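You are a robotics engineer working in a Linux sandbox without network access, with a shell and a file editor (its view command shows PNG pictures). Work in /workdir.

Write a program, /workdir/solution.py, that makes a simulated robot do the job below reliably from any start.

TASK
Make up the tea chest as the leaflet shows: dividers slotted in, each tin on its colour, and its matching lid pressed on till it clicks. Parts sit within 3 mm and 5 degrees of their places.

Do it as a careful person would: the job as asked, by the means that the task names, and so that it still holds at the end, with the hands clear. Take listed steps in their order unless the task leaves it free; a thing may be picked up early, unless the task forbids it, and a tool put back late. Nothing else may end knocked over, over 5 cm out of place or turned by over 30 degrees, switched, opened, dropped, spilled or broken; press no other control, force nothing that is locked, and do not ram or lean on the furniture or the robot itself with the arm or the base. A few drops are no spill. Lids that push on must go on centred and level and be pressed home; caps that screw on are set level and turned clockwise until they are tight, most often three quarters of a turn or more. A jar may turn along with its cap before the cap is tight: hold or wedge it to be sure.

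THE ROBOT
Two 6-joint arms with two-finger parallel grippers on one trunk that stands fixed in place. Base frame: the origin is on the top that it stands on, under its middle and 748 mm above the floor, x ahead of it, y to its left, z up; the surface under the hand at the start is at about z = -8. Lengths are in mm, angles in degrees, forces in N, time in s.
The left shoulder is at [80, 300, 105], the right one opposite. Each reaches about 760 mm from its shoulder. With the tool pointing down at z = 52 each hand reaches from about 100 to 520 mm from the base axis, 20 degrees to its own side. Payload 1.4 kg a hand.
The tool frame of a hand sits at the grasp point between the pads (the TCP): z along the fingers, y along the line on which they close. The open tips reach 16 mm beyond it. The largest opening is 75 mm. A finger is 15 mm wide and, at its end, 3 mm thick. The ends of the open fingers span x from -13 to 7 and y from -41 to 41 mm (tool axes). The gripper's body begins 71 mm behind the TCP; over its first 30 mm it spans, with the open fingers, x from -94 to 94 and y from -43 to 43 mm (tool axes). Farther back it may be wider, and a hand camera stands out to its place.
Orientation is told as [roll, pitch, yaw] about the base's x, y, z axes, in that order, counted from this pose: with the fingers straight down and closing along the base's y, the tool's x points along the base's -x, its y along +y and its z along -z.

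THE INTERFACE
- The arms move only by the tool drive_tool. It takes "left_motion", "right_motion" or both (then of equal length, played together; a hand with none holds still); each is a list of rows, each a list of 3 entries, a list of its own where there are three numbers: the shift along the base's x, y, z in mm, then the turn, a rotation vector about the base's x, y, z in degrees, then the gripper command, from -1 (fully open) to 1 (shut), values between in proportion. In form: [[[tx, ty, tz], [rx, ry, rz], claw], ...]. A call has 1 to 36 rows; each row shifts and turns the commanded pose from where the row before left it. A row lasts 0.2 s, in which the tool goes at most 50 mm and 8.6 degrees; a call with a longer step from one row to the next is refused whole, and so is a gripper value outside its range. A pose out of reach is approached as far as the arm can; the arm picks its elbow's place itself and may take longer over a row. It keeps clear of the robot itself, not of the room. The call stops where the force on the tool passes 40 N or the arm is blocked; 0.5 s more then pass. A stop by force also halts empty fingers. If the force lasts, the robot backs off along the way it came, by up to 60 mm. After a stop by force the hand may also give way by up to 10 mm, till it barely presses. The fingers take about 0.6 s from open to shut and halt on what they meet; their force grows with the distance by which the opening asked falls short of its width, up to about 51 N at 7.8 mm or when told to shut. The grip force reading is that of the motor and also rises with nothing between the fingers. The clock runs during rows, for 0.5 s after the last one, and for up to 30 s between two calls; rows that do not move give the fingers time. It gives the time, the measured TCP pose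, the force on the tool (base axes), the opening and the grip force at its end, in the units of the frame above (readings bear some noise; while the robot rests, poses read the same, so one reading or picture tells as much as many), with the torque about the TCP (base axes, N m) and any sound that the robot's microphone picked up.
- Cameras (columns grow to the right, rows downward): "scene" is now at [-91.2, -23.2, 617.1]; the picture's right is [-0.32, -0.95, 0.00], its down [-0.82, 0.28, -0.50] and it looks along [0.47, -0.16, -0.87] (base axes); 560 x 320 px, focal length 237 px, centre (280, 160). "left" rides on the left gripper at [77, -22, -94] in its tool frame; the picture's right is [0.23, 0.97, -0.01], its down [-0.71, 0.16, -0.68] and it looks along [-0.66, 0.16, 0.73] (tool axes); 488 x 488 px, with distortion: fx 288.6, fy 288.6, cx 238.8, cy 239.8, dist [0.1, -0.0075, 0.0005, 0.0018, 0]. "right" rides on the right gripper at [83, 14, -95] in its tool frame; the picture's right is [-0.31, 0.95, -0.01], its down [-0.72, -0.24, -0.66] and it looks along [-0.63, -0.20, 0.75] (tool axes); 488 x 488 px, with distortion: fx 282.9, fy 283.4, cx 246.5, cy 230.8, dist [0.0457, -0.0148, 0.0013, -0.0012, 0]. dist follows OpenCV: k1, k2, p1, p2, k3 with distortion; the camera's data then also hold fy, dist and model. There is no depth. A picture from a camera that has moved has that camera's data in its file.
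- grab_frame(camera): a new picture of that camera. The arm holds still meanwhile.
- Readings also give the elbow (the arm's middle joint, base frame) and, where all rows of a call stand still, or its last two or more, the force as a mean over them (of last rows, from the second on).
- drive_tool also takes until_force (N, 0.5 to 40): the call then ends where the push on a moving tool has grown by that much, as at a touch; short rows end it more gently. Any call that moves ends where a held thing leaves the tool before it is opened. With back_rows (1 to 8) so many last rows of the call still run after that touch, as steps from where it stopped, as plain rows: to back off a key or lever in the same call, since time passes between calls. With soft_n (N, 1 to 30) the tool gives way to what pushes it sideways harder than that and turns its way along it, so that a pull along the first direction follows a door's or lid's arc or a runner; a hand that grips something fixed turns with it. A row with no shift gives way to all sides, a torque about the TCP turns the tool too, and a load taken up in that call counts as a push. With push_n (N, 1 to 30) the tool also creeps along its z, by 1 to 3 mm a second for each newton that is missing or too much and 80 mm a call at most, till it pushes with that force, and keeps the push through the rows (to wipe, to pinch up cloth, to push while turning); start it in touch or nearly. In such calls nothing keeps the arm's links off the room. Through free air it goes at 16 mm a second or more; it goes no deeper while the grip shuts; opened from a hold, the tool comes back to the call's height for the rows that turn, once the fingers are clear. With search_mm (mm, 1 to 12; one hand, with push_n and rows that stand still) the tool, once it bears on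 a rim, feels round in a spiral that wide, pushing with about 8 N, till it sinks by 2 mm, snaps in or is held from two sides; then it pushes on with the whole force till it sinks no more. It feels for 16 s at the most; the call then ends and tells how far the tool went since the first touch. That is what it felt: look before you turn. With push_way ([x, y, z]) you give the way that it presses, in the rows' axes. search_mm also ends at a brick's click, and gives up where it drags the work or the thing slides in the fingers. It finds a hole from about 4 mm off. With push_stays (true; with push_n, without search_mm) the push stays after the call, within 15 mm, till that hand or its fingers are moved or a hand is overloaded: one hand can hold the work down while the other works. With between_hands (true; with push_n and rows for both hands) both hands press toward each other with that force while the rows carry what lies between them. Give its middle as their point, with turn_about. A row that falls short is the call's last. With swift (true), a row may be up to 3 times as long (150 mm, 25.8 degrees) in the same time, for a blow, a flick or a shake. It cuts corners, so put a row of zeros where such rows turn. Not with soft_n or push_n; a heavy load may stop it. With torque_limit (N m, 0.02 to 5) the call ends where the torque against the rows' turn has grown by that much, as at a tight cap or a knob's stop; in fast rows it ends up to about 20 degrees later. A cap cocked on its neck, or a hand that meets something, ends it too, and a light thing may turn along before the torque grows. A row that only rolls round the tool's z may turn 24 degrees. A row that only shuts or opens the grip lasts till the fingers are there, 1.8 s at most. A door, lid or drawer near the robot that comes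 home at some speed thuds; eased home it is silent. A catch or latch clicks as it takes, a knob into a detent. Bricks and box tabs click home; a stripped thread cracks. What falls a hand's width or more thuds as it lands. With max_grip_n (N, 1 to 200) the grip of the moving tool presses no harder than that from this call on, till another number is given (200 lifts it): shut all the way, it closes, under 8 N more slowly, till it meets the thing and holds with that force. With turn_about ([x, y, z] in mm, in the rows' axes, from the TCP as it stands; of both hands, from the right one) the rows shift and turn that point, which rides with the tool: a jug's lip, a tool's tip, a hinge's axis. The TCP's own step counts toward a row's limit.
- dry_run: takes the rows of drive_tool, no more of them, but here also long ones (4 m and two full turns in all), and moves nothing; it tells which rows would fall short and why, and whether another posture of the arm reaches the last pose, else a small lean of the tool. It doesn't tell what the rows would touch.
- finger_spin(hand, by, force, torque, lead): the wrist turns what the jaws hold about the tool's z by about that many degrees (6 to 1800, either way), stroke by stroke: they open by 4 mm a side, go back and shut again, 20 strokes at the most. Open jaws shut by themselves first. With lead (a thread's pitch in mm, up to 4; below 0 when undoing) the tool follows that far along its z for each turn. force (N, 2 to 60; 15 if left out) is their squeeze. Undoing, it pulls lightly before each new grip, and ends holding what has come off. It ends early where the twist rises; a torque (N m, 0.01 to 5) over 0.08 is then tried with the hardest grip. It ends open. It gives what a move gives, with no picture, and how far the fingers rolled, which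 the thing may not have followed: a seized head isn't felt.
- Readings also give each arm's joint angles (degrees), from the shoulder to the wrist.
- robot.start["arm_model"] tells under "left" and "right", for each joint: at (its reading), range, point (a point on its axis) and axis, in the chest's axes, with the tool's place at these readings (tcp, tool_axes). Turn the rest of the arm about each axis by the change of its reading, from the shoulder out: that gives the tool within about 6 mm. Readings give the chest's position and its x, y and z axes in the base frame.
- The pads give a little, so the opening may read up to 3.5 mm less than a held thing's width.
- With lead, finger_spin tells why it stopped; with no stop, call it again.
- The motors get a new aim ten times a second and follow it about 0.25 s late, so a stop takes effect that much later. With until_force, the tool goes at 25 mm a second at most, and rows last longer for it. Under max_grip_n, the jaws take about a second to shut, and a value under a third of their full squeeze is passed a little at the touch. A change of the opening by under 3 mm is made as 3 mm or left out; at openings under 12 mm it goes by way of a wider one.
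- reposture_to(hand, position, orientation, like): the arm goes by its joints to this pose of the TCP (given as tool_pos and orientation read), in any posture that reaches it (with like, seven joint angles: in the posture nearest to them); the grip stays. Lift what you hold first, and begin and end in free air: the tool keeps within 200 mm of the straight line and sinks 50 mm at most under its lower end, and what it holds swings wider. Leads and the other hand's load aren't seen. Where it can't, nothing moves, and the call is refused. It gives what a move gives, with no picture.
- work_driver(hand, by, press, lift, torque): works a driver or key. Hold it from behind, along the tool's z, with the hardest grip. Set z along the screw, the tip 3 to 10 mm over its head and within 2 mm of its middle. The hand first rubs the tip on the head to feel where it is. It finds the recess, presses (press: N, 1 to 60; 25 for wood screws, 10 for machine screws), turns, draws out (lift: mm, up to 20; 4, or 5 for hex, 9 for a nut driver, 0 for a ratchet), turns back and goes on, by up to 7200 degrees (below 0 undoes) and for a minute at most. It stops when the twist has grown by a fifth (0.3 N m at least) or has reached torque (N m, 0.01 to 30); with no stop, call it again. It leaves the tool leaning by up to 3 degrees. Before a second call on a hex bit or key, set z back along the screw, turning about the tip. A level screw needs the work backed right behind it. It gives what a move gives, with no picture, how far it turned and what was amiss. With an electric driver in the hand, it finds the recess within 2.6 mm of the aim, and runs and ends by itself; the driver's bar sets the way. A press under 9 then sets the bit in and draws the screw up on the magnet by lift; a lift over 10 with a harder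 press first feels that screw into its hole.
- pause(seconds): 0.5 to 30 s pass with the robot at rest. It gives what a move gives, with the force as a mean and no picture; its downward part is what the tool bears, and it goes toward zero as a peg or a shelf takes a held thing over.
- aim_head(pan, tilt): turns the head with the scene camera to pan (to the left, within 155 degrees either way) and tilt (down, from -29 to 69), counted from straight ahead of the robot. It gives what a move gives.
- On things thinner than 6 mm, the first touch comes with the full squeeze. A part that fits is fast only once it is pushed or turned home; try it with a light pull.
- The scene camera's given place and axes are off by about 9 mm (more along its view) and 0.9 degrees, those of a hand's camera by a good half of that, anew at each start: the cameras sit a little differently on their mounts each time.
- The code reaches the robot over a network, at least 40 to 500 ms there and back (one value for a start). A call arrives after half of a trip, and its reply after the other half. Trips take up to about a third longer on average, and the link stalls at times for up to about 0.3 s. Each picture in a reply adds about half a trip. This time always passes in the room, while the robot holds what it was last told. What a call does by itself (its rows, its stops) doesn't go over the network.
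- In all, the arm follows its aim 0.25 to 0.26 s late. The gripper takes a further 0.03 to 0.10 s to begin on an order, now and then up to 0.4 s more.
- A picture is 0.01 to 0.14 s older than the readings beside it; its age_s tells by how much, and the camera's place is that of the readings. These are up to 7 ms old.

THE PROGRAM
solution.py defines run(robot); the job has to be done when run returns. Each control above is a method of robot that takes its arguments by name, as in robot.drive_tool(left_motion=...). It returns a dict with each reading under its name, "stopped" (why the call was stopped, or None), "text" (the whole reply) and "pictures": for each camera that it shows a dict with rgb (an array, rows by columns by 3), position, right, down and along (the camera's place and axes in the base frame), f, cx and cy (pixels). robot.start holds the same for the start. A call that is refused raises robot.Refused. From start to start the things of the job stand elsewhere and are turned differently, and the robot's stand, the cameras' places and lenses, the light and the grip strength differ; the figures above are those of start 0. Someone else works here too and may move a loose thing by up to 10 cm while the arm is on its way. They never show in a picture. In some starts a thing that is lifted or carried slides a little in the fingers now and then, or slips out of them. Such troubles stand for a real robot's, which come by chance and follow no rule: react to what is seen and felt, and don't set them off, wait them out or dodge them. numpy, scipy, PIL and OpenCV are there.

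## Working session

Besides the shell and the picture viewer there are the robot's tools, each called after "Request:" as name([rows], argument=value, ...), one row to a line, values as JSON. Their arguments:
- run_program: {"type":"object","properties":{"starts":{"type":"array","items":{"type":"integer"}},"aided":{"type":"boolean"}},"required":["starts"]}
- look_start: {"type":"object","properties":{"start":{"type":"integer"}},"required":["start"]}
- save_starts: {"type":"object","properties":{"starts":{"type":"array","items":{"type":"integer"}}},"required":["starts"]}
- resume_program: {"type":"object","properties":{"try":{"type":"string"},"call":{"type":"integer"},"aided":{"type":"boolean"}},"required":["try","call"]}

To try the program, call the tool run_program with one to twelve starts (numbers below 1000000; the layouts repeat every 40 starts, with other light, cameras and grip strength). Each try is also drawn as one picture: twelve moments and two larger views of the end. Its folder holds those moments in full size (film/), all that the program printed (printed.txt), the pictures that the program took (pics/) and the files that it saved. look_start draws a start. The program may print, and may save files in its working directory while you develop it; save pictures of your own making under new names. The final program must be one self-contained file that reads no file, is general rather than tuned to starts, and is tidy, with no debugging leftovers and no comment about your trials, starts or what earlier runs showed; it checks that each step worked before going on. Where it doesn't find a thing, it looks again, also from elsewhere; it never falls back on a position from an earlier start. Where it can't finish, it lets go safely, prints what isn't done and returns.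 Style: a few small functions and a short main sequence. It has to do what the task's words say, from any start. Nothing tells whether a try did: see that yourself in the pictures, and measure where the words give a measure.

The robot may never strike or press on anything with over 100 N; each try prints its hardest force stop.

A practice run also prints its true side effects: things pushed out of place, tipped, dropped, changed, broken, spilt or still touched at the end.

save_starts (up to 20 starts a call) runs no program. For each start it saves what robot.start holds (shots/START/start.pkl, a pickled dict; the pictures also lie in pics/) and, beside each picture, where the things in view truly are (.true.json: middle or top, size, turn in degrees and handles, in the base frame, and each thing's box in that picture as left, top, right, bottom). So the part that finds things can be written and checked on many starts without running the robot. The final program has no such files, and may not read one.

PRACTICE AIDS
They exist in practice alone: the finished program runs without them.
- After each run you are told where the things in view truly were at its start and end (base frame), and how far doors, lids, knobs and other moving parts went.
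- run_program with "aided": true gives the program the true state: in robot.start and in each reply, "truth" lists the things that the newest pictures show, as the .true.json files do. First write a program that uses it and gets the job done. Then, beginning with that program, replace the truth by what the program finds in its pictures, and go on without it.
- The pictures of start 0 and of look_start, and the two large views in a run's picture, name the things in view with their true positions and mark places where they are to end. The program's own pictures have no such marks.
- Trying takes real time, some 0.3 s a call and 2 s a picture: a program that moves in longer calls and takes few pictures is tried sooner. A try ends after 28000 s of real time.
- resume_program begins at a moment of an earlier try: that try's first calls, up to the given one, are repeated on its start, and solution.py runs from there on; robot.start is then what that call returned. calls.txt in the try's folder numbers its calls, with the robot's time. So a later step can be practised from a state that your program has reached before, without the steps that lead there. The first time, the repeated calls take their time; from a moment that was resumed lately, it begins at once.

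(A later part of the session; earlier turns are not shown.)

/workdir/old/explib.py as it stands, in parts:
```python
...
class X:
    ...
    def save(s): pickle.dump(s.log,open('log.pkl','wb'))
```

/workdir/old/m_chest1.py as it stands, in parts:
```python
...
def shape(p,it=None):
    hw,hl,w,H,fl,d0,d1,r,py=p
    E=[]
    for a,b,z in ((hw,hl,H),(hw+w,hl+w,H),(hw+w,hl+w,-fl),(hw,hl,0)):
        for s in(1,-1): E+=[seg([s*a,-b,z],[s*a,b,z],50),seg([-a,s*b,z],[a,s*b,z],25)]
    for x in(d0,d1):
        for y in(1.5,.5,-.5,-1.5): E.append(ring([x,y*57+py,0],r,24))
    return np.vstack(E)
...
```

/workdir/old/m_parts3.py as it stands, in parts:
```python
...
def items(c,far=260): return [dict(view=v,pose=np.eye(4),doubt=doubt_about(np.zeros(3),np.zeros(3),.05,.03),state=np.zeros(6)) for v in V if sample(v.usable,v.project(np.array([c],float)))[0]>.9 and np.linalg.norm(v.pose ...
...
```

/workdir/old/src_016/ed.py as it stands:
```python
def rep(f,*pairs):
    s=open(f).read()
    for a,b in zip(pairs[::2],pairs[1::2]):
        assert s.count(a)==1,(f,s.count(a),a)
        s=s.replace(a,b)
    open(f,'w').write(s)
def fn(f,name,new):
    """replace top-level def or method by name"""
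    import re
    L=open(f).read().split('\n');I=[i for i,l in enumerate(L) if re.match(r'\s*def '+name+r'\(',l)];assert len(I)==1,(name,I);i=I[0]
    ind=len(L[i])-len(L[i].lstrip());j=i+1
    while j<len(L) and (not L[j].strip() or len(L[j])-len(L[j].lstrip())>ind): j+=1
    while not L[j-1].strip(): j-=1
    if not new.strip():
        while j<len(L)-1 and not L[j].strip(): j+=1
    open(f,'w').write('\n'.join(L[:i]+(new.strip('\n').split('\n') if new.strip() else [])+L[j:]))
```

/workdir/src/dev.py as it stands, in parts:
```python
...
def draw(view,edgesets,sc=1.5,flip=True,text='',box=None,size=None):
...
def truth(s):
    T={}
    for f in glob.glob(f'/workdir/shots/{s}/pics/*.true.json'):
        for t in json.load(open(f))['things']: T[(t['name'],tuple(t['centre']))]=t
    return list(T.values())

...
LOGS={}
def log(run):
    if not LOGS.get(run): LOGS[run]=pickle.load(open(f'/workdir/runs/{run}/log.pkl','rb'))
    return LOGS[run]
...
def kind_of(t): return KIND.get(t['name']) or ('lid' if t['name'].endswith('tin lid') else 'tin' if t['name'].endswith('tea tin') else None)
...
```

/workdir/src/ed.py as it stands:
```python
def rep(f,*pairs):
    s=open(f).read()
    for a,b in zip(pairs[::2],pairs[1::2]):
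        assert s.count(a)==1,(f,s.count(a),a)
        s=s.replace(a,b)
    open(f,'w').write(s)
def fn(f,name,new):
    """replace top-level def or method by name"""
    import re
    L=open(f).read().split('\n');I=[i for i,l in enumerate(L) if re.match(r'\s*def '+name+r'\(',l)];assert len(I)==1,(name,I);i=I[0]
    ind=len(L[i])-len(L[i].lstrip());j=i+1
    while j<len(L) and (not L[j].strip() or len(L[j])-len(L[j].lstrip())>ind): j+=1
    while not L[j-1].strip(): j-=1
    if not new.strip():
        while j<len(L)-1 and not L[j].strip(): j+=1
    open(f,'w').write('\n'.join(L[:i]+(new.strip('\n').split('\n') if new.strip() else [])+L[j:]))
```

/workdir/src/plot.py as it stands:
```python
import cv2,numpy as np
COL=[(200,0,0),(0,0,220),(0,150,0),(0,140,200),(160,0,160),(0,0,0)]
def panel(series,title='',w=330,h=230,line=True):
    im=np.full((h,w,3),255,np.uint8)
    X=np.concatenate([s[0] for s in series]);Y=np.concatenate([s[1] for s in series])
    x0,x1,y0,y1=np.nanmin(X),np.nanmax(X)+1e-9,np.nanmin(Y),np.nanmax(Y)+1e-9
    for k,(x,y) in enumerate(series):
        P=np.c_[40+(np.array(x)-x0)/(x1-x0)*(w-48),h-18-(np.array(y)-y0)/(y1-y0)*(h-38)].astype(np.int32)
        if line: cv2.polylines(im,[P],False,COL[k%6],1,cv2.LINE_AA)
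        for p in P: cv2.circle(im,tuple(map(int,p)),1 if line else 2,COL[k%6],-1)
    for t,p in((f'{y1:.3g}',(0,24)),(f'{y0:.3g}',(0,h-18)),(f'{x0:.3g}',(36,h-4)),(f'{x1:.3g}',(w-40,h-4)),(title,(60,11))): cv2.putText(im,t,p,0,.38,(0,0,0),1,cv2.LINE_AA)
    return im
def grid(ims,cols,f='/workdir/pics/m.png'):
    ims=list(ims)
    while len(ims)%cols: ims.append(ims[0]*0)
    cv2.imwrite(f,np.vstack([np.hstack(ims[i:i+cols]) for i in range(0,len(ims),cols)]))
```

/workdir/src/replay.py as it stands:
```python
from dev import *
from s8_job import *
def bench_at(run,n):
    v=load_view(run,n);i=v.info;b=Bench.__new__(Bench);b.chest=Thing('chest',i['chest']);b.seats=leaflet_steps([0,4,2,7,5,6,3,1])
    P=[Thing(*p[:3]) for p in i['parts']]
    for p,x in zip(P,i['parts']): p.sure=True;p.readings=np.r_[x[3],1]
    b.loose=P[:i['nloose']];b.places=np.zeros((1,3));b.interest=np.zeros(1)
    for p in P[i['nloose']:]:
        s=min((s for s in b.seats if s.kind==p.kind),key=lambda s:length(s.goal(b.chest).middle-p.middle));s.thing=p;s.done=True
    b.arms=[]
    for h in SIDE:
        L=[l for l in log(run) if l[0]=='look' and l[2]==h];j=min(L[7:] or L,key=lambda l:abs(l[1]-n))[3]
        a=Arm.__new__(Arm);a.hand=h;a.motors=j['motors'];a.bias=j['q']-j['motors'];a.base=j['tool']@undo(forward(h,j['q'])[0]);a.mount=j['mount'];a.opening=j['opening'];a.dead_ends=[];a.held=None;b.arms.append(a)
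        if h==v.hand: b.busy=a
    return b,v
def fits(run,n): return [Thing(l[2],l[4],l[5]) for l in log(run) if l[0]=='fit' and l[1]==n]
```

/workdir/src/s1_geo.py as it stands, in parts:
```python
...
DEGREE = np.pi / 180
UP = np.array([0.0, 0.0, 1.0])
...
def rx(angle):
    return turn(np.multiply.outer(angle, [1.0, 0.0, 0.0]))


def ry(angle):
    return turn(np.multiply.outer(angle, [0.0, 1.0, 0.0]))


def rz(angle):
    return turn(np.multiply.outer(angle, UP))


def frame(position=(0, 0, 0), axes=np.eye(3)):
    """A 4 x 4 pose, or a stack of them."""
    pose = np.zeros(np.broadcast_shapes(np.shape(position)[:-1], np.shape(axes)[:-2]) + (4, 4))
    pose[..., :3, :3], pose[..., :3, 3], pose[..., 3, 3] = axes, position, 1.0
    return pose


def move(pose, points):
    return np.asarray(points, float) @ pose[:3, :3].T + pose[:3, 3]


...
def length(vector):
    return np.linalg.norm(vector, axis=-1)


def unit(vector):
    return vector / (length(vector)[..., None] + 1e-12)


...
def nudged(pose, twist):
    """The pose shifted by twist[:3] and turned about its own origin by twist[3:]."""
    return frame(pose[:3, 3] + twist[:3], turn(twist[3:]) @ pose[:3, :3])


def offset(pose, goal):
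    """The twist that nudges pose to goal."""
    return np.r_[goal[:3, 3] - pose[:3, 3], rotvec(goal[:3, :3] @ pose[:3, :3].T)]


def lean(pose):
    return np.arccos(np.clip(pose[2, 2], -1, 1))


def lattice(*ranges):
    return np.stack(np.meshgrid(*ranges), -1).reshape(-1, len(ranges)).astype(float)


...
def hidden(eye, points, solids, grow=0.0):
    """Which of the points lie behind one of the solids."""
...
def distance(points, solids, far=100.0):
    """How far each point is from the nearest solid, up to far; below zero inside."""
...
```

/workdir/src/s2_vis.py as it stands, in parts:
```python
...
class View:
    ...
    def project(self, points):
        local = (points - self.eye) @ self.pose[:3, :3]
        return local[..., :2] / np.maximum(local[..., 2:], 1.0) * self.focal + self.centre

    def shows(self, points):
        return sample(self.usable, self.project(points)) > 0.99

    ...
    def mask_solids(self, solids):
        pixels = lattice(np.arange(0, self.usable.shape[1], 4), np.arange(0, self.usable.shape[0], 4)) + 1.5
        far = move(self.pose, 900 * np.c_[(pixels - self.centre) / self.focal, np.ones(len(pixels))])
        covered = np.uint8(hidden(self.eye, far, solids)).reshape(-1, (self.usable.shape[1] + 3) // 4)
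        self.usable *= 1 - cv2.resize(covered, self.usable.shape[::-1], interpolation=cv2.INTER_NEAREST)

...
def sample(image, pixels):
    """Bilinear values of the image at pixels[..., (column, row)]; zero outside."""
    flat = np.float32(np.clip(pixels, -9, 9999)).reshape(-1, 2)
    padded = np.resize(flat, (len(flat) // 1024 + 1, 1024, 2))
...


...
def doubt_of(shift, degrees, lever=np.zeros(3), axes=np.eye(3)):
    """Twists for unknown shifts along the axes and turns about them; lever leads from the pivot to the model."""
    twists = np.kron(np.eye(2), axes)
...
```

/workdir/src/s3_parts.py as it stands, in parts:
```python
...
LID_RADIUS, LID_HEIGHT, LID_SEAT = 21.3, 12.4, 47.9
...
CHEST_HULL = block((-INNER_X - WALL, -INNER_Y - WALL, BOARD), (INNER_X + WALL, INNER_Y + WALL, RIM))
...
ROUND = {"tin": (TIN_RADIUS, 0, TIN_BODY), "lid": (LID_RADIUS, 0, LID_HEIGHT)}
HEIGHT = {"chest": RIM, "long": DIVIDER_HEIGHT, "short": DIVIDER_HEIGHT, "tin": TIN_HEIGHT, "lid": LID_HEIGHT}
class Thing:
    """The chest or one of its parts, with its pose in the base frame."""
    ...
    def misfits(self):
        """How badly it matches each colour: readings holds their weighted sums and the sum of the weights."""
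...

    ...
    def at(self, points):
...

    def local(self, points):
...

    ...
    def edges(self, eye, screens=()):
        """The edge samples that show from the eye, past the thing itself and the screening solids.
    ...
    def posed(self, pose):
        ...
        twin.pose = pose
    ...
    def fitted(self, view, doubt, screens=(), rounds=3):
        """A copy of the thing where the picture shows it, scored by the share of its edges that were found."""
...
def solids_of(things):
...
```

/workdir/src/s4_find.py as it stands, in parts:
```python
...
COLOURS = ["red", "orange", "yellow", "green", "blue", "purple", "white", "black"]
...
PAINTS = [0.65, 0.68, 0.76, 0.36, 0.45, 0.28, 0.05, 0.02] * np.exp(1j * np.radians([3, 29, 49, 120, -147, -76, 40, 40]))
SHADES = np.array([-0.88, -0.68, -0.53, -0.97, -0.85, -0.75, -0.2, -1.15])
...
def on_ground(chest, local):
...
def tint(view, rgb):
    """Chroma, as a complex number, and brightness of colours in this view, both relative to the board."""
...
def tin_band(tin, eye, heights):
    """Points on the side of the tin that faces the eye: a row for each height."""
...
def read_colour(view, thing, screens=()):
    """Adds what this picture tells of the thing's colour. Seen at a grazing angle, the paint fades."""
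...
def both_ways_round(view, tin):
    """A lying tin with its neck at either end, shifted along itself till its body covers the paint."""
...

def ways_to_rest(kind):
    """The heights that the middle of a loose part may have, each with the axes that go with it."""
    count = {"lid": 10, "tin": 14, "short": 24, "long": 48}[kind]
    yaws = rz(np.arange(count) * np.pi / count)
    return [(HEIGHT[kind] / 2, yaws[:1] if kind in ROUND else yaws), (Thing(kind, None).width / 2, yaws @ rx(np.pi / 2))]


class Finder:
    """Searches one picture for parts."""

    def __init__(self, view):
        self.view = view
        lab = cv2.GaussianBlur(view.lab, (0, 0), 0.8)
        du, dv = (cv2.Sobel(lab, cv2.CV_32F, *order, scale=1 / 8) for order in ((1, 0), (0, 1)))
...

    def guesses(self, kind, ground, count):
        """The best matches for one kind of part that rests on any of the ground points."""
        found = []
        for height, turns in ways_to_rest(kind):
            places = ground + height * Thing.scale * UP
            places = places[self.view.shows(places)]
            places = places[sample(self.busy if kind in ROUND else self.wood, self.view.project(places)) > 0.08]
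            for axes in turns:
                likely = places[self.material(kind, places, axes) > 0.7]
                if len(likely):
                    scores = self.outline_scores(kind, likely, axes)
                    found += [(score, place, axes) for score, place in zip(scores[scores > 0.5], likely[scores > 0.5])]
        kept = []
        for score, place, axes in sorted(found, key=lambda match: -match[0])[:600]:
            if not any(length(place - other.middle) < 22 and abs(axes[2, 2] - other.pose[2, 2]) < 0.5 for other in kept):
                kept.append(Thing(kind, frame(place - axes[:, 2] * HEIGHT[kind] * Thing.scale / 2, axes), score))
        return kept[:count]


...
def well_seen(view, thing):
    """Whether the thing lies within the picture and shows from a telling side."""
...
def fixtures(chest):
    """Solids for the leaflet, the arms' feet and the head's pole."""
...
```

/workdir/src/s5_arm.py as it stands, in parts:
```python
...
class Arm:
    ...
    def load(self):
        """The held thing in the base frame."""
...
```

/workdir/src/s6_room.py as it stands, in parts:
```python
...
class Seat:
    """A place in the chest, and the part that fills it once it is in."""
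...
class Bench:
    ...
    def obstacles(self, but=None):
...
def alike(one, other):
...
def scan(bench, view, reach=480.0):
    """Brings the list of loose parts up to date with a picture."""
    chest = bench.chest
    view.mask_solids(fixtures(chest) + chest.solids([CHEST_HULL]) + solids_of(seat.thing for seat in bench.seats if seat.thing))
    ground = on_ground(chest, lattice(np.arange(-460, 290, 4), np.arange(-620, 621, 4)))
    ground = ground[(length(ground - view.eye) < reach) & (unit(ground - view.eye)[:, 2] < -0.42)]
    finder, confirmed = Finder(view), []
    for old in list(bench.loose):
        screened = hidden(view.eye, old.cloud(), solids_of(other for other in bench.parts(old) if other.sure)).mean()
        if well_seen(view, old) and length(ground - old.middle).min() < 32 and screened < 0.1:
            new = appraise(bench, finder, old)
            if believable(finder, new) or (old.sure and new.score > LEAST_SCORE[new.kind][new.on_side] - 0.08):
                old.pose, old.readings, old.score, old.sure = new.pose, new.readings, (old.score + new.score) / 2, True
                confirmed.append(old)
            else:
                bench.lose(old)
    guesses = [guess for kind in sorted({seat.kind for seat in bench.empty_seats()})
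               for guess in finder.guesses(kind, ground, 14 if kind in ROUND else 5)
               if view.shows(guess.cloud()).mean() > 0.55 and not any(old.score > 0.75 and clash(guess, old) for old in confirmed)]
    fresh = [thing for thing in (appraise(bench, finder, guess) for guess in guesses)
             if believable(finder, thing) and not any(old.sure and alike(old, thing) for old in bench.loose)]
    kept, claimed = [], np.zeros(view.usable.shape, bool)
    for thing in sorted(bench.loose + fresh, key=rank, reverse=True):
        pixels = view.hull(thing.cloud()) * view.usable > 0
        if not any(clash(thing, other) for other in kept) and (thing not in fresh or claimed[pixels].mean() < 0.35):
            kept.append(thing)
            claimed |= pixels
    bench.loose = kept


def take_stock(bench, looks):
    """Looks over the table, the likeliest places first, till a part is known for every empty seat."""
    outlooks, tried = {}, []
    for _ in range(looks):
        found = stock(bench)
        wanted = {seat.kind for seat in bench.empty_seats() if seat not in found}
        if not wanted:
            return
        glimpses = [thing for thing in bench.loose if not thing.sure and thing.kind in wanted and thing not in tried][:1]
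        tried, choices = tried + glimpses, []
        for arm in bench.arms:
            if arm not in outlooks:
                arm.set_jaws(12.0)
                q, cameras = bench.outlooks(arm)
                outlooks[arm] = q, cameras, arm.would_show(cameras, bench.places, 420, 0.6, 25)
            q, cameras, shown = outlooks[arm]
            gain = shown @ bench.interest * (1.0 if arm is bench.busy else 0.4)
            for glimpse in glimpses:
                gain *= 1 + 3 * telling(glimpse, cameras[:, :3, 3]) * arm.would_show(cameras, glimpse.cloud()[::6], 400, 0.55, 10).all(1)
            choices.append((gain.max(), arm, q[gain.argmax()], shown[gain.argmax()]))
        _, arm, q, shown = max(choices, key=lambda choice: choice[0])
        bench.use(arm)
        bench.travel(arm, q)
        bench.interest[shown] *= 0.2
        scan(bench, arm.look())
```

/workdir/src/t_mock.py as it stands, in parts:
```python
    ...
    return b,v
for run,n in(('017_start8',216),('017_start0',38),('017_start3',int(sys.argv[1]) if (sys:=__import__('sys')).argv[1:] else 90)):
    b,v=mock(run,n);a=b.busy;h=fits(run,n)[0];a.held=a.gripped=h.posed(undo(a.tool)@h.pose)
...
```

```bash
cd /workdir/src; cat dev.py; export OMP_NUM_THREADS=1; python3 where.py 018_12 'red tea tin' 92 110 5; cp ../pics/m.png ../pics/a.png;  python3 where.py 017_0 'orange tea tin' 180 200 5; python3 -c "
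from PIL import Image
a=Image.open('/workdir/pics/a.png');b=Image.open('/workdir/pics/m.png');c=Image.new('RGB',(1500,600));c.paste(a,(0,0));c.paste(b,(0,300));c.save('/workdir/pics/m.png')"
```

```text
from s3_parts import *
from plot import *
import pickle,glob
np.set_printoptions(precision=2,suppress=True,linewidth=200)
def draw(view,edgesets,sc=1.5,flip=True,text='',box=None,size=None):
    im=(255*view.rgb[...,::-1]**0.75).astype(np.uint8)
    b=cv2.morphologyEx(np.uint8(view.usable>0.5),cv2.MORPH_GRADIENT,np.ones((2,2)))>0; im[b]=(im[b]*.5+[127,0,0])
    o=np.zeros(2)
    if box is not None:
        c,h=box; h=int(h); o=np.round(np.array(c)-h).astype(int); sc=size/(2*h)
        im=cv2.warpAffine(im,np.float32([[1,0,-o[0]],[0,1,-o[1]]]),(2*h,2*h)); im=cv2.resize(im,(size,size),interpolation=cv2.INTER_CUBIC)
    else: im=cv2.resize(im,None,fx=sc,fy=sc,interpolation=cv2.INTER_CUBIC)
    for k,e in enumerate(edgesets):
        if len(e)==0: continue
        for p in ((view.project(e[:,:3])-o+.5)*sc-.5).clip(-99,9999): cv2.circle(im,(int(p[0]*8),int(p[1]*8)),5,[(0,255,0),(0,0,255),(255,255,0),(255,0,255)][k%4],-1,cv2.LINE_AA,3)
    if flip: im=np.ascontiguousarray(im[::-1,::-1])
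    for i,t in enumerate(text.split('\n')): cv2.putText(im,t,(4,14+15*i),0,.45,(0,255,255),1,cv2.LINE_AA)
    return im

import json
def truth(s):
    T={}
    for f in glob.glob(f'/workdir/shots/{s}/pics/*.true.json'):
        for t in json.load(open(f))['things']: T[(t['name'],tuple(t['centre']))]=t
    return list(T.values())

from PIL import Image
def load_view(run,n):
    d=f'/workdir/runs/{run}';L=LOGS.setdefault(run,None) or pickle.load(open(d+'/log.pkl','rb'));LOGS[run]=L
    _,_,h,i=[l for l in L if l[0]=='look' and l[1]==n][0]
    f=sorted(glob.glob(d+'/pics/*_*.png'),key=lambda x:int(x.split('/')[-1].split('_')[0]));f=[x for x in f if not x.split('/')[-1].startswith('000')][n-1]
    p=json.load(open(f[:-4]+'.json'));p['rgb']=np.array(Image.open(f).convert('RGB'));v=View(p);v.pose=i['pose'];v.grey=i['grey'];v.info=i;v.hand=h
    Thing.scale=i['scale'];v.mask_own_hand(i['tool'],i['opening']);return v
LOGS={}
def log(run):
    if not LOGS.get(run): LOGS[run]=pickle.load(open(f'/workdir/runs/{run}/log.pkl','rb'))
    return LOGS[run]
KIND={'long divider':'long','short divider':'short'}
def kind_of(t): return KIND.get(t['name']) or ('lid' if t['name'].endswith('tin lid') else 'tin' if t['name'].endswith('tea tin') else None)
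def truth_at(run,n):
    return [t for l in log(run) if l[0]=='truth' and l[2]==n for t in l[1] if kind_of(t)]
{'name': 'red tea tin', 'centre': [438.0, -7.0, 57.0], 'size': [44.0, 44.0, 60.0], 'yaw': -15.0, 'tilt': 53, 'foot_top_z': [17.0, 98.0]} [ 29.1  -90.78  39.95]
{'name': 'orange tea tin', 'centre': [380.0, -126.0, 51.0], 'size': [42.0, 42.0, 57.0], 'yaw': -103.0, 'tilt': 57, 'foot_top_z': [10.0, 91.0]} [-44.22  86.81  42.4 ]
```

View /workdir/pics/m.png

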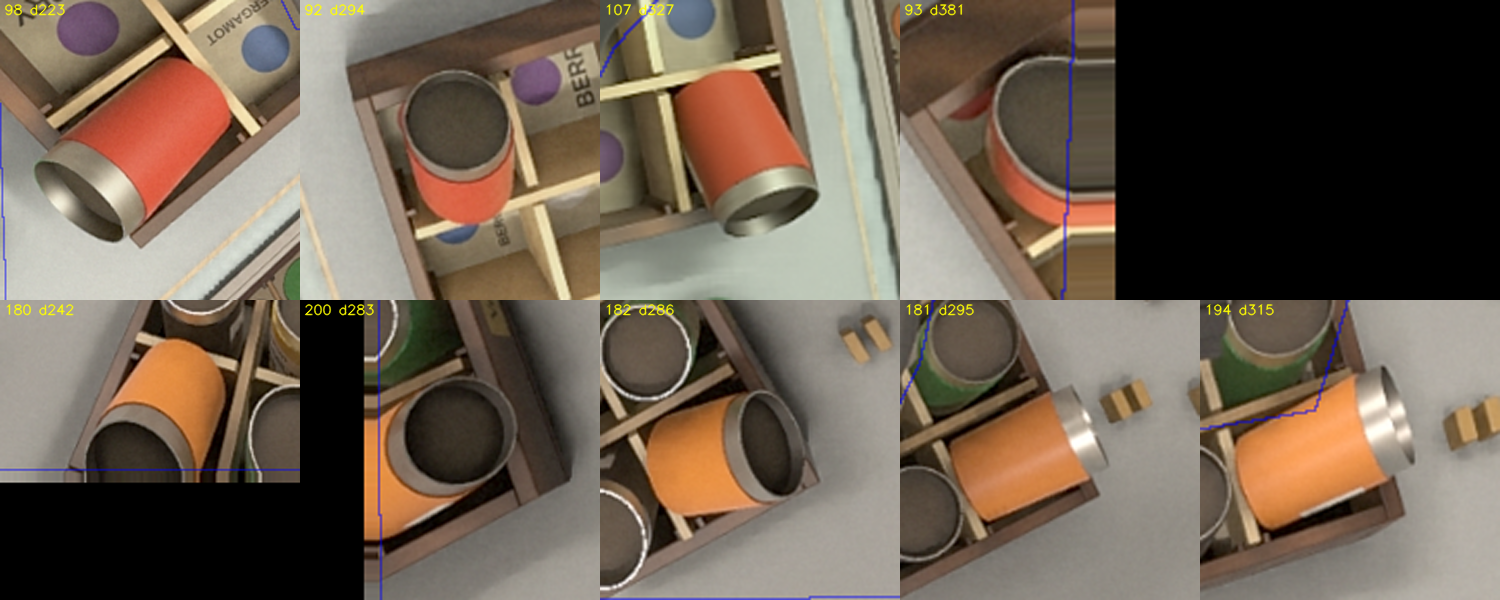

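```bash
cd /workdir/src; cp -r /workdir/src /workdir/src_018; cat > e1.py <<'EOF'
from ed import *
fn('s4_find.py','ways_to_rest','''
def ways_to_rest(kind):
    """The heights that the middle of a loose part may have, each with the axes that go with it."""
    count = {"lid": 10, "tin": 14, "short": 24, "long": 48}[kind]
    yaws = rz(np.arange(count) * np.pi / count)
    return [(HEIGHT[kind] / 2, yaws[:1] if kind in ROUND else yaws), (Thing(kind, None).width / 2, yaws @ rx(np.pi / 2))]


def ways_to_lean(kind):
    """The same for a round part that may lean any way."""
    return [(0.43 * HEIGHT[kind], rz(np.linspace(0, 2 * np.pi, int(24 * np.sin(tilt)) + 1, endpoint=False)) @ ry(tilt))
            for tilt in np.arange(0, 91, 15) * DEGREE]
''')
rep('s4_find.py','''    def guesses(self, kind, ground, count):
        """The best matches for one kind of part that rests on any of the ground points."""
        found = []
        for height, turns in ways_to_rest(kind):''','''    def guesses(self, kind, ground, ways, count):
        """The best matches for one kind of part that rests in one of these ways on any of the ground points."""
        found = []
        for height, turns in ways:''',
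'''abs(axes[2, 2] - other.pose[2, 2]) < 0.5 for other in kept''','''abs(axes[2, 2] - other.pose[2, 2]) < 0.3 for other in kept''')
rep('s6_room.py','finder.guesses(kind, ground, 14 if','finder.guesses(kind, ground, ways_to_rest(kind), 14 if',
'''def take_stock(bench, looks):''','''def bedded(bench, thing, eye):
    """The thing moved along the line of sight till it rests on what is under it, and how ill it fits there."""
    near = [bench.chest] + [other for other in bench.parts(thing) if length(other.middle - thing.middle) < 160]
    solids, cloud = sum(bench.obstacles(thing), []), np.vstack([other.cloud() for other in near])
    options = []
    for way in np.arange(-20, 20.1, 0.5):
        moved = thing.posed(frame(way * unit(thing.middle - eye)) @ thing.pose)
        gap = min(distance(moved.cloud(), solids).min(), distance(cloud, moved.solids()).min())
        options.append((moved, np.hypot(gap / 1.2, way / 6)))
    return min(options, key=lambda option: option[1])


def seek_stray(bench, view, seat):
    """The seat's part if it has fallen into the chest, or close to that or the leaflet, where it may lie any way."""
    chest, parts = bench.chest, solids_of(thing for thing in bench.parts() if thing.sure and thing.kind in ROUND)
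    around = on_ground(chest, lattice(np.arange(-110, 140, 4), np.arange(-240, 241, 4)))
    ground = np.vstack([around[distance(around, chest.solids([CHEST_HULL])) > 12],
                        chest.at(lattice(np.arange(-64, 65, 4), np.arange(-120, 121, 4), [5, 30, 55]))])
    middles = ground + HEIGHT[seat.kind] / 2 * UP
    ground = ground[(distance(middles, parts) > HEIGHT[seat.kind] / 4) & ~hidden(view.eye, middles, parts) & (length(ground - view.eye) < 420)]
    finder, strays = Finder(view), []
    for guess in finder.guesses(seat.kind, ground, ways_to_lean(seat.kind), 16):
        for way in [guess] + (both_ways_round(view, guess) if seat.kind == "tin" else []):
            doubt = np.c_[doubt_of(2, 6, way.pose[:3, 3] - way.middle), np.r_[10 * unit(way.middle - view.eye), 0, 0, 0]]
            stray = way.fitted(view, doubt, parts)
            if stray.score > 0.4:
                stray = bedded(bench, stray, view.eye)[0].fitted(view, 0.4 * doubt, solids_of([chest] + bench.parts()))
                stray, misfit = bedded(bench, stray, view.eye)
                read_colour(view, stray, solids_of([chest] + bench.parts()))
                strays.append((stray, misfit, guess.score))
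    return strays


def take_stock(bench, looks):''')
EOF
python3 e1.py; cat > t_stray.py <<'EOF'
from replay import *
import sys,time
for run,name,ns in [('018_start12','red tea tin',range(92,100)),('017_start0','orange tea tin',range(180,186)),('018_start19','black tea tin',range(97,103)),('017_start6','black tea tin',range(113,119))]:
    T=[(l[2],t) for l in log(run) if l[0]=='truth' for t in l[1] if t['name']==name]
    for n in ns:
        b,v=bench_at(run,n);t=min(T,key=lambda x:abs(x[0]-n-.1))[1];seat=Seat('tin',(0,0,0),colour=COLOURS.index(name.split()[0]))
        for s in b.seats:
            if s.thing and s.kind=='tin' and length(s.thing.middle-t['centre'])<25: s.thing=None
        t0=time.time();R=seek_stray(b,v,seat);R.sort(key=lambda r:-r[0].score)
        print(run[:3],n,int(v.shows(np.array([t['centre']]))[0]),f"d{length(v.eye-t['centre']):.0f} {time.time()-t0:.0f}s",*[f"| e{length(s.middle-t['centre']):.0f} ln{lean(s.pose)/DEGREE:.0f} s{s.score:.2f} g{g:.2f} b{m:.1f} c{s.misfits[seat.colour]:.1f} w{s.readings[-1]:.2f}" for s,m,g in R[:3]])
EOF
export OMP_NUM_THREADS=1; python3 t_stray.py
```

```text
018 92 1 d294 14s | e5 ln52 s0.87 g0.79 b0.1 c4.9 w0.13 | e5 ln52 s0.87 g0.78 b0.1 c4.9 w0.13 | e20 ln33 s0.68 g0.65 b3.5 c3.1 w0.00
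018 93 1 d381 5s | e11 ln46 s0.83 g0.59 b3.1 c2.3 w0.00 | e29 ln96 s0.58 g0.59 b1.9 c3.5 w0.59 | e30 ln89 s0.55 g0.56 b5.8 c3.6 w0.46
018 94 0 d415 0s
018 95 0 d389 5s | e266 ln71 s0.57 g0.50 b9.4 c3.2 w0.32 | e197 ln70 s0.55 g0.55 b1.9 c3.7 w0.60 | e211 ln91 s0.53 g0.55 b0.7 c2.5 w0.59
018 96 0 d300 18s | e62 ln107 s0.74 g0.73 b0.3 c2.8 w0.93 | e86 ln88 s0.70 g0.78 b2.8 c5.1 w0.85 | e64 ln89 s0.67 g0.77 b3.3 c2.8 w0.80
018 97 0 d332 15s | e183 ln87 s0.71 g0.76 b3.3 c4.8 w0.80 | e188 ln102 s0.70 g0.76 b2.6 c5.0 w0.80 | e131 ln42 s0.67 g0.63 b2.2 c5.2 w0.72
018 98 1 d223 15s | e87 ln93 s0.89 g0.63 b1.3 c2.8 w0.40 | e5 ln53 s0.79 g0.66 b0.1 c2.3 w1.18 | e5 ln53 s0.79 g0.66 b0.1 c2.3 w1.18
018 99 0 d256 10s | e133 ln91 s0.81 g0.53 b5.3 c2.9 w0.62 | e151 ln89 s0.71 g0.59 b2.4 c2.5 w0.74 | e192 ln92 s0.59 g0.71 b2.3 c2.7 w0.96
017 180 1 d242 11s | e9 ln56 s0.91 g0.66 b0.2 c1.7 w0.95 | e9 ln56 s0.91 g0.72 b0.2 c1.7 w0.95 | e9 ln56 s0.91 g0.66 b0.2 c1.7 w0.95
017 181 1 d295 9s | e71 ln89 s0.80 g0.68 b2.0 c3.2 w0.72 | e22 ln119 s0.75 g0.69 b4.3 c0.5 w0.85 | e78 ln119 s0.75 g0.69 b2.8 c3.0 w0.66
017 182 1 d286 13s | e11 ln56 s0.86 g0.85 b0.3 c1.7 w0.91 | e11 ln56 s0.86 g0.85 b0.3 c1.7 w0.91 | e11 ln56 s0.85 g0.67 b0.3 c1.7 w0.91
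017 183 0 d340 0s
017 184 0 d521 1s | e333 ln48 s0.45 g0.61 b0.2 c2.7 w0.13 | e331 ln56 s0.44 g0.61 b1.3 c3.1 w0.43
017 185 0 d526 0s
018 97 1 d223 9s | e21 ln2 s0.71 g0.79 b3.0 c5.9 w0.83 | e21 ln2 s0.71 g0.79 b3.0 c5.9 w0.83 | e40 ln38 s0.54 g0.58 b14.7 c5.0 w0.01
018 98 1 d208 10s | e61 ln89 s0.66 g0.61 b2.3 c8.4 w0.87 | e47 ln93 s0.64 g0.61 b7.0 c8.0 w0.48 | e112 ln89 s0.62 g0.58 b4.5 c4.6 w1.08
018 99 1 d170 3s | e84 ln61 s0.70 g0.56 b1.1 c8.2 w0.73 | e86 ln63 s0.56 g0.52 b3.5 c7.5 w0.42 | e200 ln60 s0.46 g0.61 b6.6 c1.9 w0.04
018 100 1 d146 6s | e116 ln76 s0.83 g0.69 b3.1 c6.1 w0.31 | e150 ln105 s0.74 g0.51 b4.5 c2.2 w0.17 | e18 ln1 s0.67 g0.55 b4.8 c2.5 w1.60
018 101 1 d146 7s | e103 ln91 s0.65 g0.54 b4.0 c5.6 w1.14 | e136 ln90 s0.64 g0.62 b4.2 c5.9 w0.27 | e73 ln91 s0.63 g0.56 b6.0 c8.2 w0.68
018 102 1 d146 8s | e135 ln91 s0.68 g0.62 b3.7 c3.9 w0.28 | e72 ln91 s0.67 g0.56 b5.9 c8.2 w0.60 | e72 ln91 s0.67 g0.56 b5.9 c8.2 w0.60
017 113 1 d357 9s | e179 ln90 s0.80 g0.60 b0.3 c4.4 w0.31 | e174 ln91 s0.78 g0.60 b0.7 c7.5 w0.50 | e97 ln90 s0.77 g0.67 b2.0 c6.5 w0.53
017 114 0 d316 0s
017 115 1 d338 17s | e219 ln90 s0.74 g0.67 b4.2 c3.7 w0.65 | e212 ln88 s0.72 g0.67 b2.1 c4.1 w0.67 | e211 ln83 s0.66 g0.67 b3.0 c3.9 w0.67
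017 116 1 d335 6s | e7 ln91 s0.70 g0.58 b7.2 c0.4 w0.60 | e7 ln91 s0.70 g0.58 b7.2 c0.4 w0.60 | e139 ln63 s0.64 g0.52 b7.7 c6.1 w0.28
017 117 0 d414 0s
017 118 0 d299 17s | e143 ln74 s0.64 g0.64 b1.2 c4.8 w1.09 | e111 ln79 s0.60 g0.68 b3.9 c4.0 w0.90 | e111 ln79 s0.60 g0.68 b3.9 c4.0 w0.90
```

```bash
cd /workdir/src; cat > t_stray2.py <<'EOF'
from replay import *
ims=[]
for run,name,n in [('018_start12','red tea tin',98),('018_start12','red tea tin',96),('017_start0','orange tea tin',181),('018_start19','black tea tin',97),('017_start6','black tea tin',113),('017_start6','black tea tin',116)]:
    T=[(l[2],t) for l in log(run) if l[0]=='truth' for t in l[1] if t['name']==name]
    b,v=bench_at(run,n);t=min(T,key=lambda x:abs(x[0]-n-.1))[1];seat=Seat('tin',(0,0,0),colour=COLOURS.index(name.split()[0]))
    for s in b.seats:
        if s.thing and s.kind=='tin' and length(s.thing.middle-t['centre'])<25: s.thing=None
    R=seek_stray(b,v,seat);R.sort(key=lambda r:-r[0].score)
    ims.append(draw(v,[r[0].edges(v.eye,solids_of([b.chest]+b.parts()))[::2] for r in R[:3]]+[np.array([t['centre']])],box=((244,244),244),size=480,text=f'{n}'))
grid(ims,3)
EOF
export OMP_NUM_THREADS=1; python3 t_stray2.py
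```

```text
(no output)
```

View /workdir/pics/m.png

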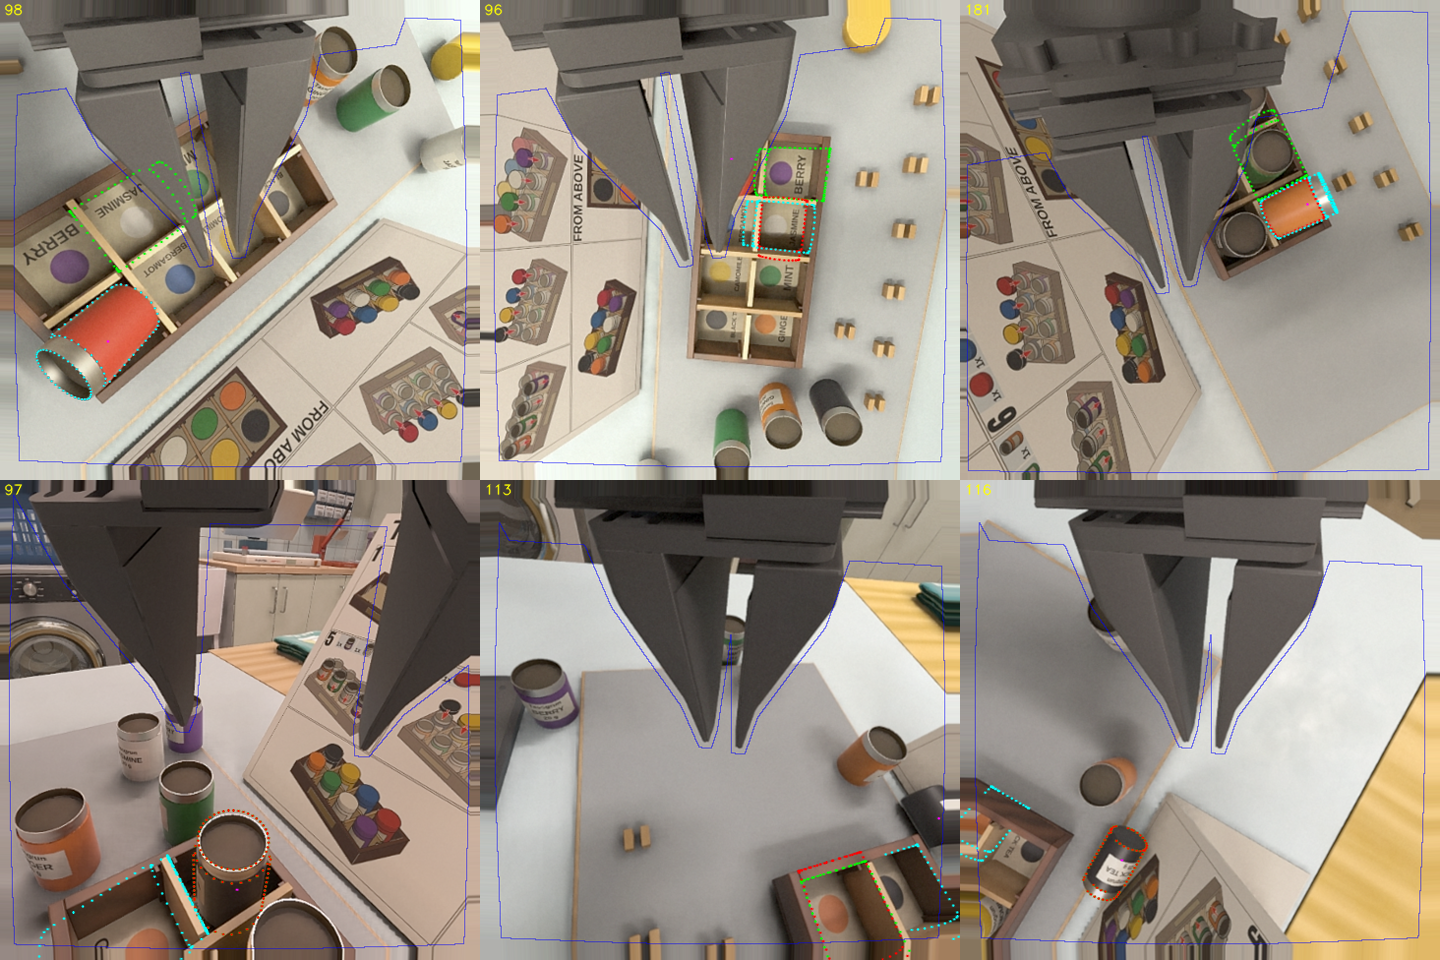

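```bash
cd /workdir/src; cat > t_col.py <<'EOF'
from replay import *
import sys
R=[]
for d in sorted(glob.glob('../runs/01[78]_start*')):
    run=d.split('/')[-1];L=log(run);TR={l[2]:l[1] for l in L if l[0]=='truth'}
    for l in L:
        if l[0]!='scan': continue
        n=l[1];b,v=bench_at(run,n);P=[Thing(*p[:3]) for p in l[2]]
        for t in P:
            if t.kind not in ROUND or not v.shows(t.cloud()).all(): continue
            m=[x for x in TR.get(n,[]) if kind_of(x)==t.kind and length(t.middle-x['centre'])<20]
            if not m or length(v.eye-t.middle)>430: continue
            along=unit(t.local(v.eye)-HEIGHT[t.kind]/2*UP)[2]
            pts=tin_band(t,v.eye,np.array([7,39,41.5,44])).reshape(-1,3) if t.kind=='tin' else t.at(lattice(*[np.linspace(-11,11,4)]*2,[LID_HEIGHT*(along>0)]))
            if hidden(v.eye,pts,solids_of([o for o in P if o is not t]+[b.chest]+[s.thing for s in b.seats if s.thing]),1.5).any(): continue
            rgb=sample(v.rgb,v.project(pts));c,br=tint(v,rgb)
            R.append((run,t.kind,m[0]['name'].split()[0],lean(t.pose)/DEGREE,along,np.median(c.real)+1j*np.median(c.imag),np.median(br),np.median(rgb,0),v.grey))
    LOGS.clear()
pickle.dump(R,open('col.pkl','wb'));print(len(R))
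EOF
export OMP_NUM_THREADS=1; python3 t_col.py; cat > t_col2.py <<'EOF'
from replay import *
R=pickle.load(open('col.pkl','rb'))
for name,f in [('tin up',lambda r:r[1]=='tin' and r[3]<20 and abs(r[4])<.8),('tin lying',lambda r:r[1]=='tin' and r[3]>60 and abs(r[4])<.8),('lid',lambda r:r[1]=='lid' and abs(r[4])>.6)]:
    print(name)
    for k,c in enumerate(COLOURS):
        X=[r for r in R if f(r) and r[2]==c]
        if not X: continue
        z=np.array([r[5] for r in X]);b=np.array([r[6] for r in X]);p=lambda x:np.percentile(x,[5,50,95]).round(2)
        print(f'  {c:7}{len(X):4} size {abs(PAINTS[k]):.2f}',p(abs(z)),f'hue {np.angle(PAINTS[k])/DEGREE:.0f}',p(np.angle(z/PAINTS[k])/DEGREE).round(),'br',p(b-SHADES[k]))
EOF
python3 t_col2.py
```

```text
3149
tin up
  red      21 size 0.65 [0.56 0.69 0.87] hue 3 [-10.  -1.   9.] br [-0.16  0.02  0.17]
  orange   62 size 0.68 [0.61 0.85 1.29] hue 29 [-5.  1.  9.] br [-0.26 -0.08  0.2 ]
  yellow   30 size 0.76 [0.69 0.84 1.15] hue 49 [-3. -0.  4.] br [-0.2   0.01  0.24]
  green    38 size 0.36 [0.28 0.4  0.49] hue 120 [-23.   5.  20.] br [-0.21  0.07  0.28]
  blue     39 size 0.45 [0.4  0.51 0.68] hue -147 [-2.  1.  7.] br [-0.1   0.03  0.27]
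  purple   54 size 0.28 [0.04 0.37 0.49] hue -76 [-22.   0.  88.] br [-0.21 -0.01  0.24]
  white    69 size 0.05 [0.05 0.09 0.13] hue 40 [-46.  -3.  20.] br [-0.25 -0.03  0.27]
  black    41 size 0.02 [0.01 0.03 0.06] hue 40 [-172.   -6.  173.] br [-0.15 -0.02  0.16]
tin lying
  red      29 size 0.65 [0.74 0.88 1.09] hue 3 [-2.  1.  3.] br [0.26 0.44 0.7 ]
  yellow   33 size 0.76 [0.76 1.01 1.23] hue 49 [2. 4. 5.] br [0.03 0.3  0.64]
  green    30 size 0.36 [0.29 0.49 0.56] hue 120 [ 2.  5. 10.] br [0.36 0.61 0.73]
  purple   15 size 0.28 [0.35 0.46 0.56] hue -76 [-7. -2.  1.] br [0.15 0.33 0.55]
  black     7 size 0.02 [0.03 0.05 0.07] hue 40 [-175.  -40.  177.] br [0.08 0.21 0.35]
lid
  red     188 size 0.65 [0.5  0.79 1.05] hue 3 [-12.  -1.   6.] br [0.35 0.67 1.01]
  orange  369 size 0.68 [0.45 0.76 1.32] hue 29 [-3.  2.  9.] br [0.34 0.75 1.06]
  yellow  196 size 0.76 [0.45 0.88 1.41] hue 49 [-2.  2.  7.] br [0.23 0.62 0.87]
  green   258 size 0.36 [0.22 0.43 0.65] hue 120 [-3.  6. 11.] br [0.29 0.74 1.05]
  blue    135 size 0.45 [0.27 0.55 0.83] hue -147 [-6.  0.  9.] br [0.34 0.69 1.03]
  purple  198 size 0.28 [0.18 0.39 0.57] hue -76 [-10.  -2.   5.] br [0.38 0.69 1.03]
  white   267 size 0.05 [0.01 0.04 0.1 ] hue 40 [-144.    2.  155.] br [0.39 0.71 0.92]
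  black   240 size 0.02 [0.01 0.03 0.06] hue 40 [-168.  -64.  -17.] br [0.04 0.57 1.11]
```

```bash
cd /workdir/src; cat > e2.py <<'EOF'
from ed import *
fn('s2_vis.py','mask_solids','''
    def without(self, solids):
        """A copy of the view in which the pixels that show these solids are not usable."""
        pixels = lattice(np.arange(0, self.usable.shape[1], 4), np.arange(0, self.usable.shape[0], 4)) + 1.5
        far = move(self.pose, 900 * np.c_[(pixels - self.centre) / self.focal, np.ones(len(pixels))])
        covered = np.uint8(hidden(self.eye, far, solids)).reshape(-1, (self.usable.shape[1] + 3) // 4)
        twin = copy.copy(self)
        twin.usable = self.usable * (1 - cv2.resize(covered, self.usable.shape[::-1], interpolation=cv2.INTER_NEAREST))
        return twin
''')
rep('s6_room.py','    view.mask_solids(fixtures(chest)','    view = view.without(fixtures(chest)')
fn('s6_room.py','seek_stray','''
def strays(bench, view, kind):
    """Matches for a round part that has fallen into the chest, or close to that or the leaflet, and may lean any way."""
    chest, others = bench.chest, solids_of(thing for thing in bench.parts() if thing.sure and thing.kind in ROUND)
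    around = on_ground(chest, lattice(np.arange(-110, 140, 4), np.arange(-240, 241, 4)))
    ground = np.vstack([around[distance(around, chest.solids([CHEST_HULL])) > 12],
                        chest.at(lattice(np.arange(-64, 65, 4), np.arange(-120, 121, 4), [5, 30, 55]))])
    middles, screens = ground + HEIGHT[kind] / 2 * UP, solids_of([chest] + bench.parts())
    free = (distance(middles, others) > HEIGHT[kind] / 4) & ~hidden(view.eye, middles, others) & (length(ground - view.eye) < 420)
    for guess in Finder(view).guesses(kind, ground[free], ways_to_lean(kind), 16):
        for way in [guess] + (both_ways_round(view, guess) if kind == "tin" else []):
            doubt = np.c_[doubt_of(2, 6, way.pose[:3, 3] - way.middle), np.r_[10 * unit(way.middle - view.eye), 0, 0, 0]]
            stray = way.fitted(view, doubt, others, 2)
            if stray.score > 0.4 and well_seen(view, stray):
                stray = bedded(bench, stray, view.eye)[0].fitted(view, 0.4 * doubt, screens, 2)
                stray, misfit = bedded(bench, stray, view.eye)
                stray.misfit = misfit  #DEV
                if stray.score > 0.5 and misfit < 9:
                    yield stray


def cross_checked(bench, stray, views):
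    """The stray with its score and colour in all the views that show it, and where they show it on average."""
    screens, doubt = solids_of([bench.chest] + bench.parts()), doubt_of(1.5, 2, stray.pose[:3, 3] - stray.middle)
    views = [view for view in views if view.shows(stray.cloud()).mean() > 0.8 and length(view.eye - stray.middle) < 450]
    fits = [stray.fitted(view, doubt, screens, 1) for view in views]
    for view in views:
        read_colour(view, stray, screens)
    stray.all = [f.score for f in fits]  #DEV
    stray.pose = nudged(stray.pose, np.mean([offset(stray.pose, found.pose) for found in fits], 0))
    stray.score, stray.sure = np.mean([found.score for found in fits]), len(fits) > 1
    return stray
''')
EOF
python3 e2.py; cat > t_stray.py <<'EOF'
from replay import *
import sys,time
C=[('018_start12','red tea tin',range(92,100)),('018_start12','red tea tin',range(100,108)),('017_start0','orange tea tin',range(180,188)),('017_start0','orange tea tin',range(188,196)),('017_start0','orange tea tin',range(196,204)),('017_start6','black tea tin',range(113,121))]
for run,name,ns in C[int(sys.argv[1])::2]:
    T=[(l[2],t) for l in log(run) if l[0]=='truth' for t in l[1] if t['name']==name]
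    V=[bench_at(run,n)[1] for n in ns];b,_=bench_at(run,ns[-1]);t=min(T,key=lambda x:abs(x[0]-ns[3]))[1];col=COLOURS.index(name.split()[0])
    b.loose=[x for x in b.loose if length(x.middle-t['centre'])>25]
    t0=time.time();R=[cross_checked(b,s,V) for v in V for s in strays(b,v,'tin')];R.sort(key=lambda r:-r.score)
    print(run,ns,len(R),f'{time.time()-t0:.0f}s');K=[]
    for s in R:
        if not any(alike(s,k) for k in K): K.append(s)
    for s in K[:4]: print(f"   e{length(s.middle-t['centre']):.0f} ln{lean(s.pose)/DEGREE:.0f} s{s.score:.2f} b{s.misfit:.1f} c{s.misfits[col]:.1f}",np.array(s.all))
EOF
export OMP_NUM_THREADS=1; python3 t_stray.py 0 > /tmp/a & python3 t_stray.py 1 >/tmp/b; wait; cat /tmp/a /tmp/b; cat ../build.sh
```

```text
018_start12 range(92, 100) 13 32s
   e5 ln52 s0.83 b0.1 c2.6 [0.88 0.79]
   e8 ln127 s0.70 b1.9 c2.9 [0.76 0.64]
   e184 ln105 s0.46 b3.9 c2.6 [0.37 0.63 0.37]
   e74 ln90 s0.41 b0.9 c2.9 [0.49 0.43 0.33]
017_start0 range(180, 188) 15 24s
   e10 ln56 s0.78 b0.3 c1.1 [0.71 0.85]
   e19 ln119 s0.68 b2.4 c0.8 [0.63 0.71 0.61 0.76]
   e17 ln121 s0.58 b2.1 c0.5 [0.53 0.56 0.58 0.63]
   e177 ln10 s0.57 b2.8 c3.4 [0.57]
017_start0 range(196, 204) 0 5s
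018_start12 range(100, 108) 9 12s
   e5 ln52 s0.84 b0.3 c3.6 [0.84]
   e4 ln136 s0.71 b1.3 c3.7 [0.71]
   e13 ln121 s0.53 b3.2 c3.4 [0.53]
017_start0 range(188, 196) 0 7s
017_start6 range(113, 121) 13 21s
   e6 ln91 s0.65 b7.2 c0.3 [0.61 0.7 ]
   e5 ln86 s0.52 b7.4 c2.5 [0.53 0.51]
   e221 ln108 s0.50 b0.5 c4.9 [0.5]
   e202 ln77 s0.50 b2.9 c4.9 [0.5]
#!/bin/bash
# usage: build.sh files...   (in src)
cd /workdir/src; cat "$@" | grep -v '#DEV$' > ../solution.py; python -m py_compile ../solution.py && wc -l ../solution.py
```

```bash
cd /workdir/src; cat > t_leaf.py <<'EOF'
from replay import *
print([t for t in truth(0) if not kind_of(t)])
for s in range(0,40):
    T={t['name']:t for t in truth(s)};c=T['tea chest'];k=c['size'][0]/max(c['size'][0],1);sc=max(c['size'])/238
    l=[t for n,t in T.items() if 'leaf' in n or 'sheet' in n or 'instr' in n]
    if l:
        yaw=((c['yaw']+45)%90-45)*DEGREE
        print(s,((np.array(l[0]['centre'])-c['centre'])@rz(yaw)/sc).round(),round((l[0]['yaw']-c['yaw']+45)%90-45),end=' | ')
EOF
python3 t_leaf.py | cut -c1-3000
```

```text
[]Traceback (most recent call last):
  File "/workdir/src/t_leaf.py", line 4, in <module>
    T={t['name']:t for t in truth(s)};c=T['tea chest'];k=c['size'][0]/max(c['size'][0],1);sc=max(c['size'])/238
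                                        ~^^^^^^^^^^^^^
KeyError: 'tea chest'
```

```bash
cd /workdir/src; ls ../shots | head -50 | tr '\n' ' '; ls ../shots/1/pics; cat > t_leaf.py <<'EOF'
from replay import *
print([t for t in truth(1) if not kind_of(t)])
EOF
python3 t_leaf.py | cut -c1-2000; grep -n "truth\|shots" t_plan.py
```

```text
0 1 10 11 12 13 14 15 16 17 18 19 2 20 21 22 23 24 25 26 27 28 29 3 30 31 32 33 34 35 36 37 38 39 4 40 41 42 43 5 6 7 8 9 000_left.json
000_left.png
000_left.true.json
000_right.json
000_right.png
000_right.true.json
000_scene.json
000_scene.png
000_scene.true.json
[]
5:    T=truth(s);R=type('R',(),dict(start=pickle.load(open(f'../shots/{s}/start.pkl','rb'))));b=Bench(R);out=[];b.seats=leaflet_steps([0,4,2,7,5,6,3,1])
```

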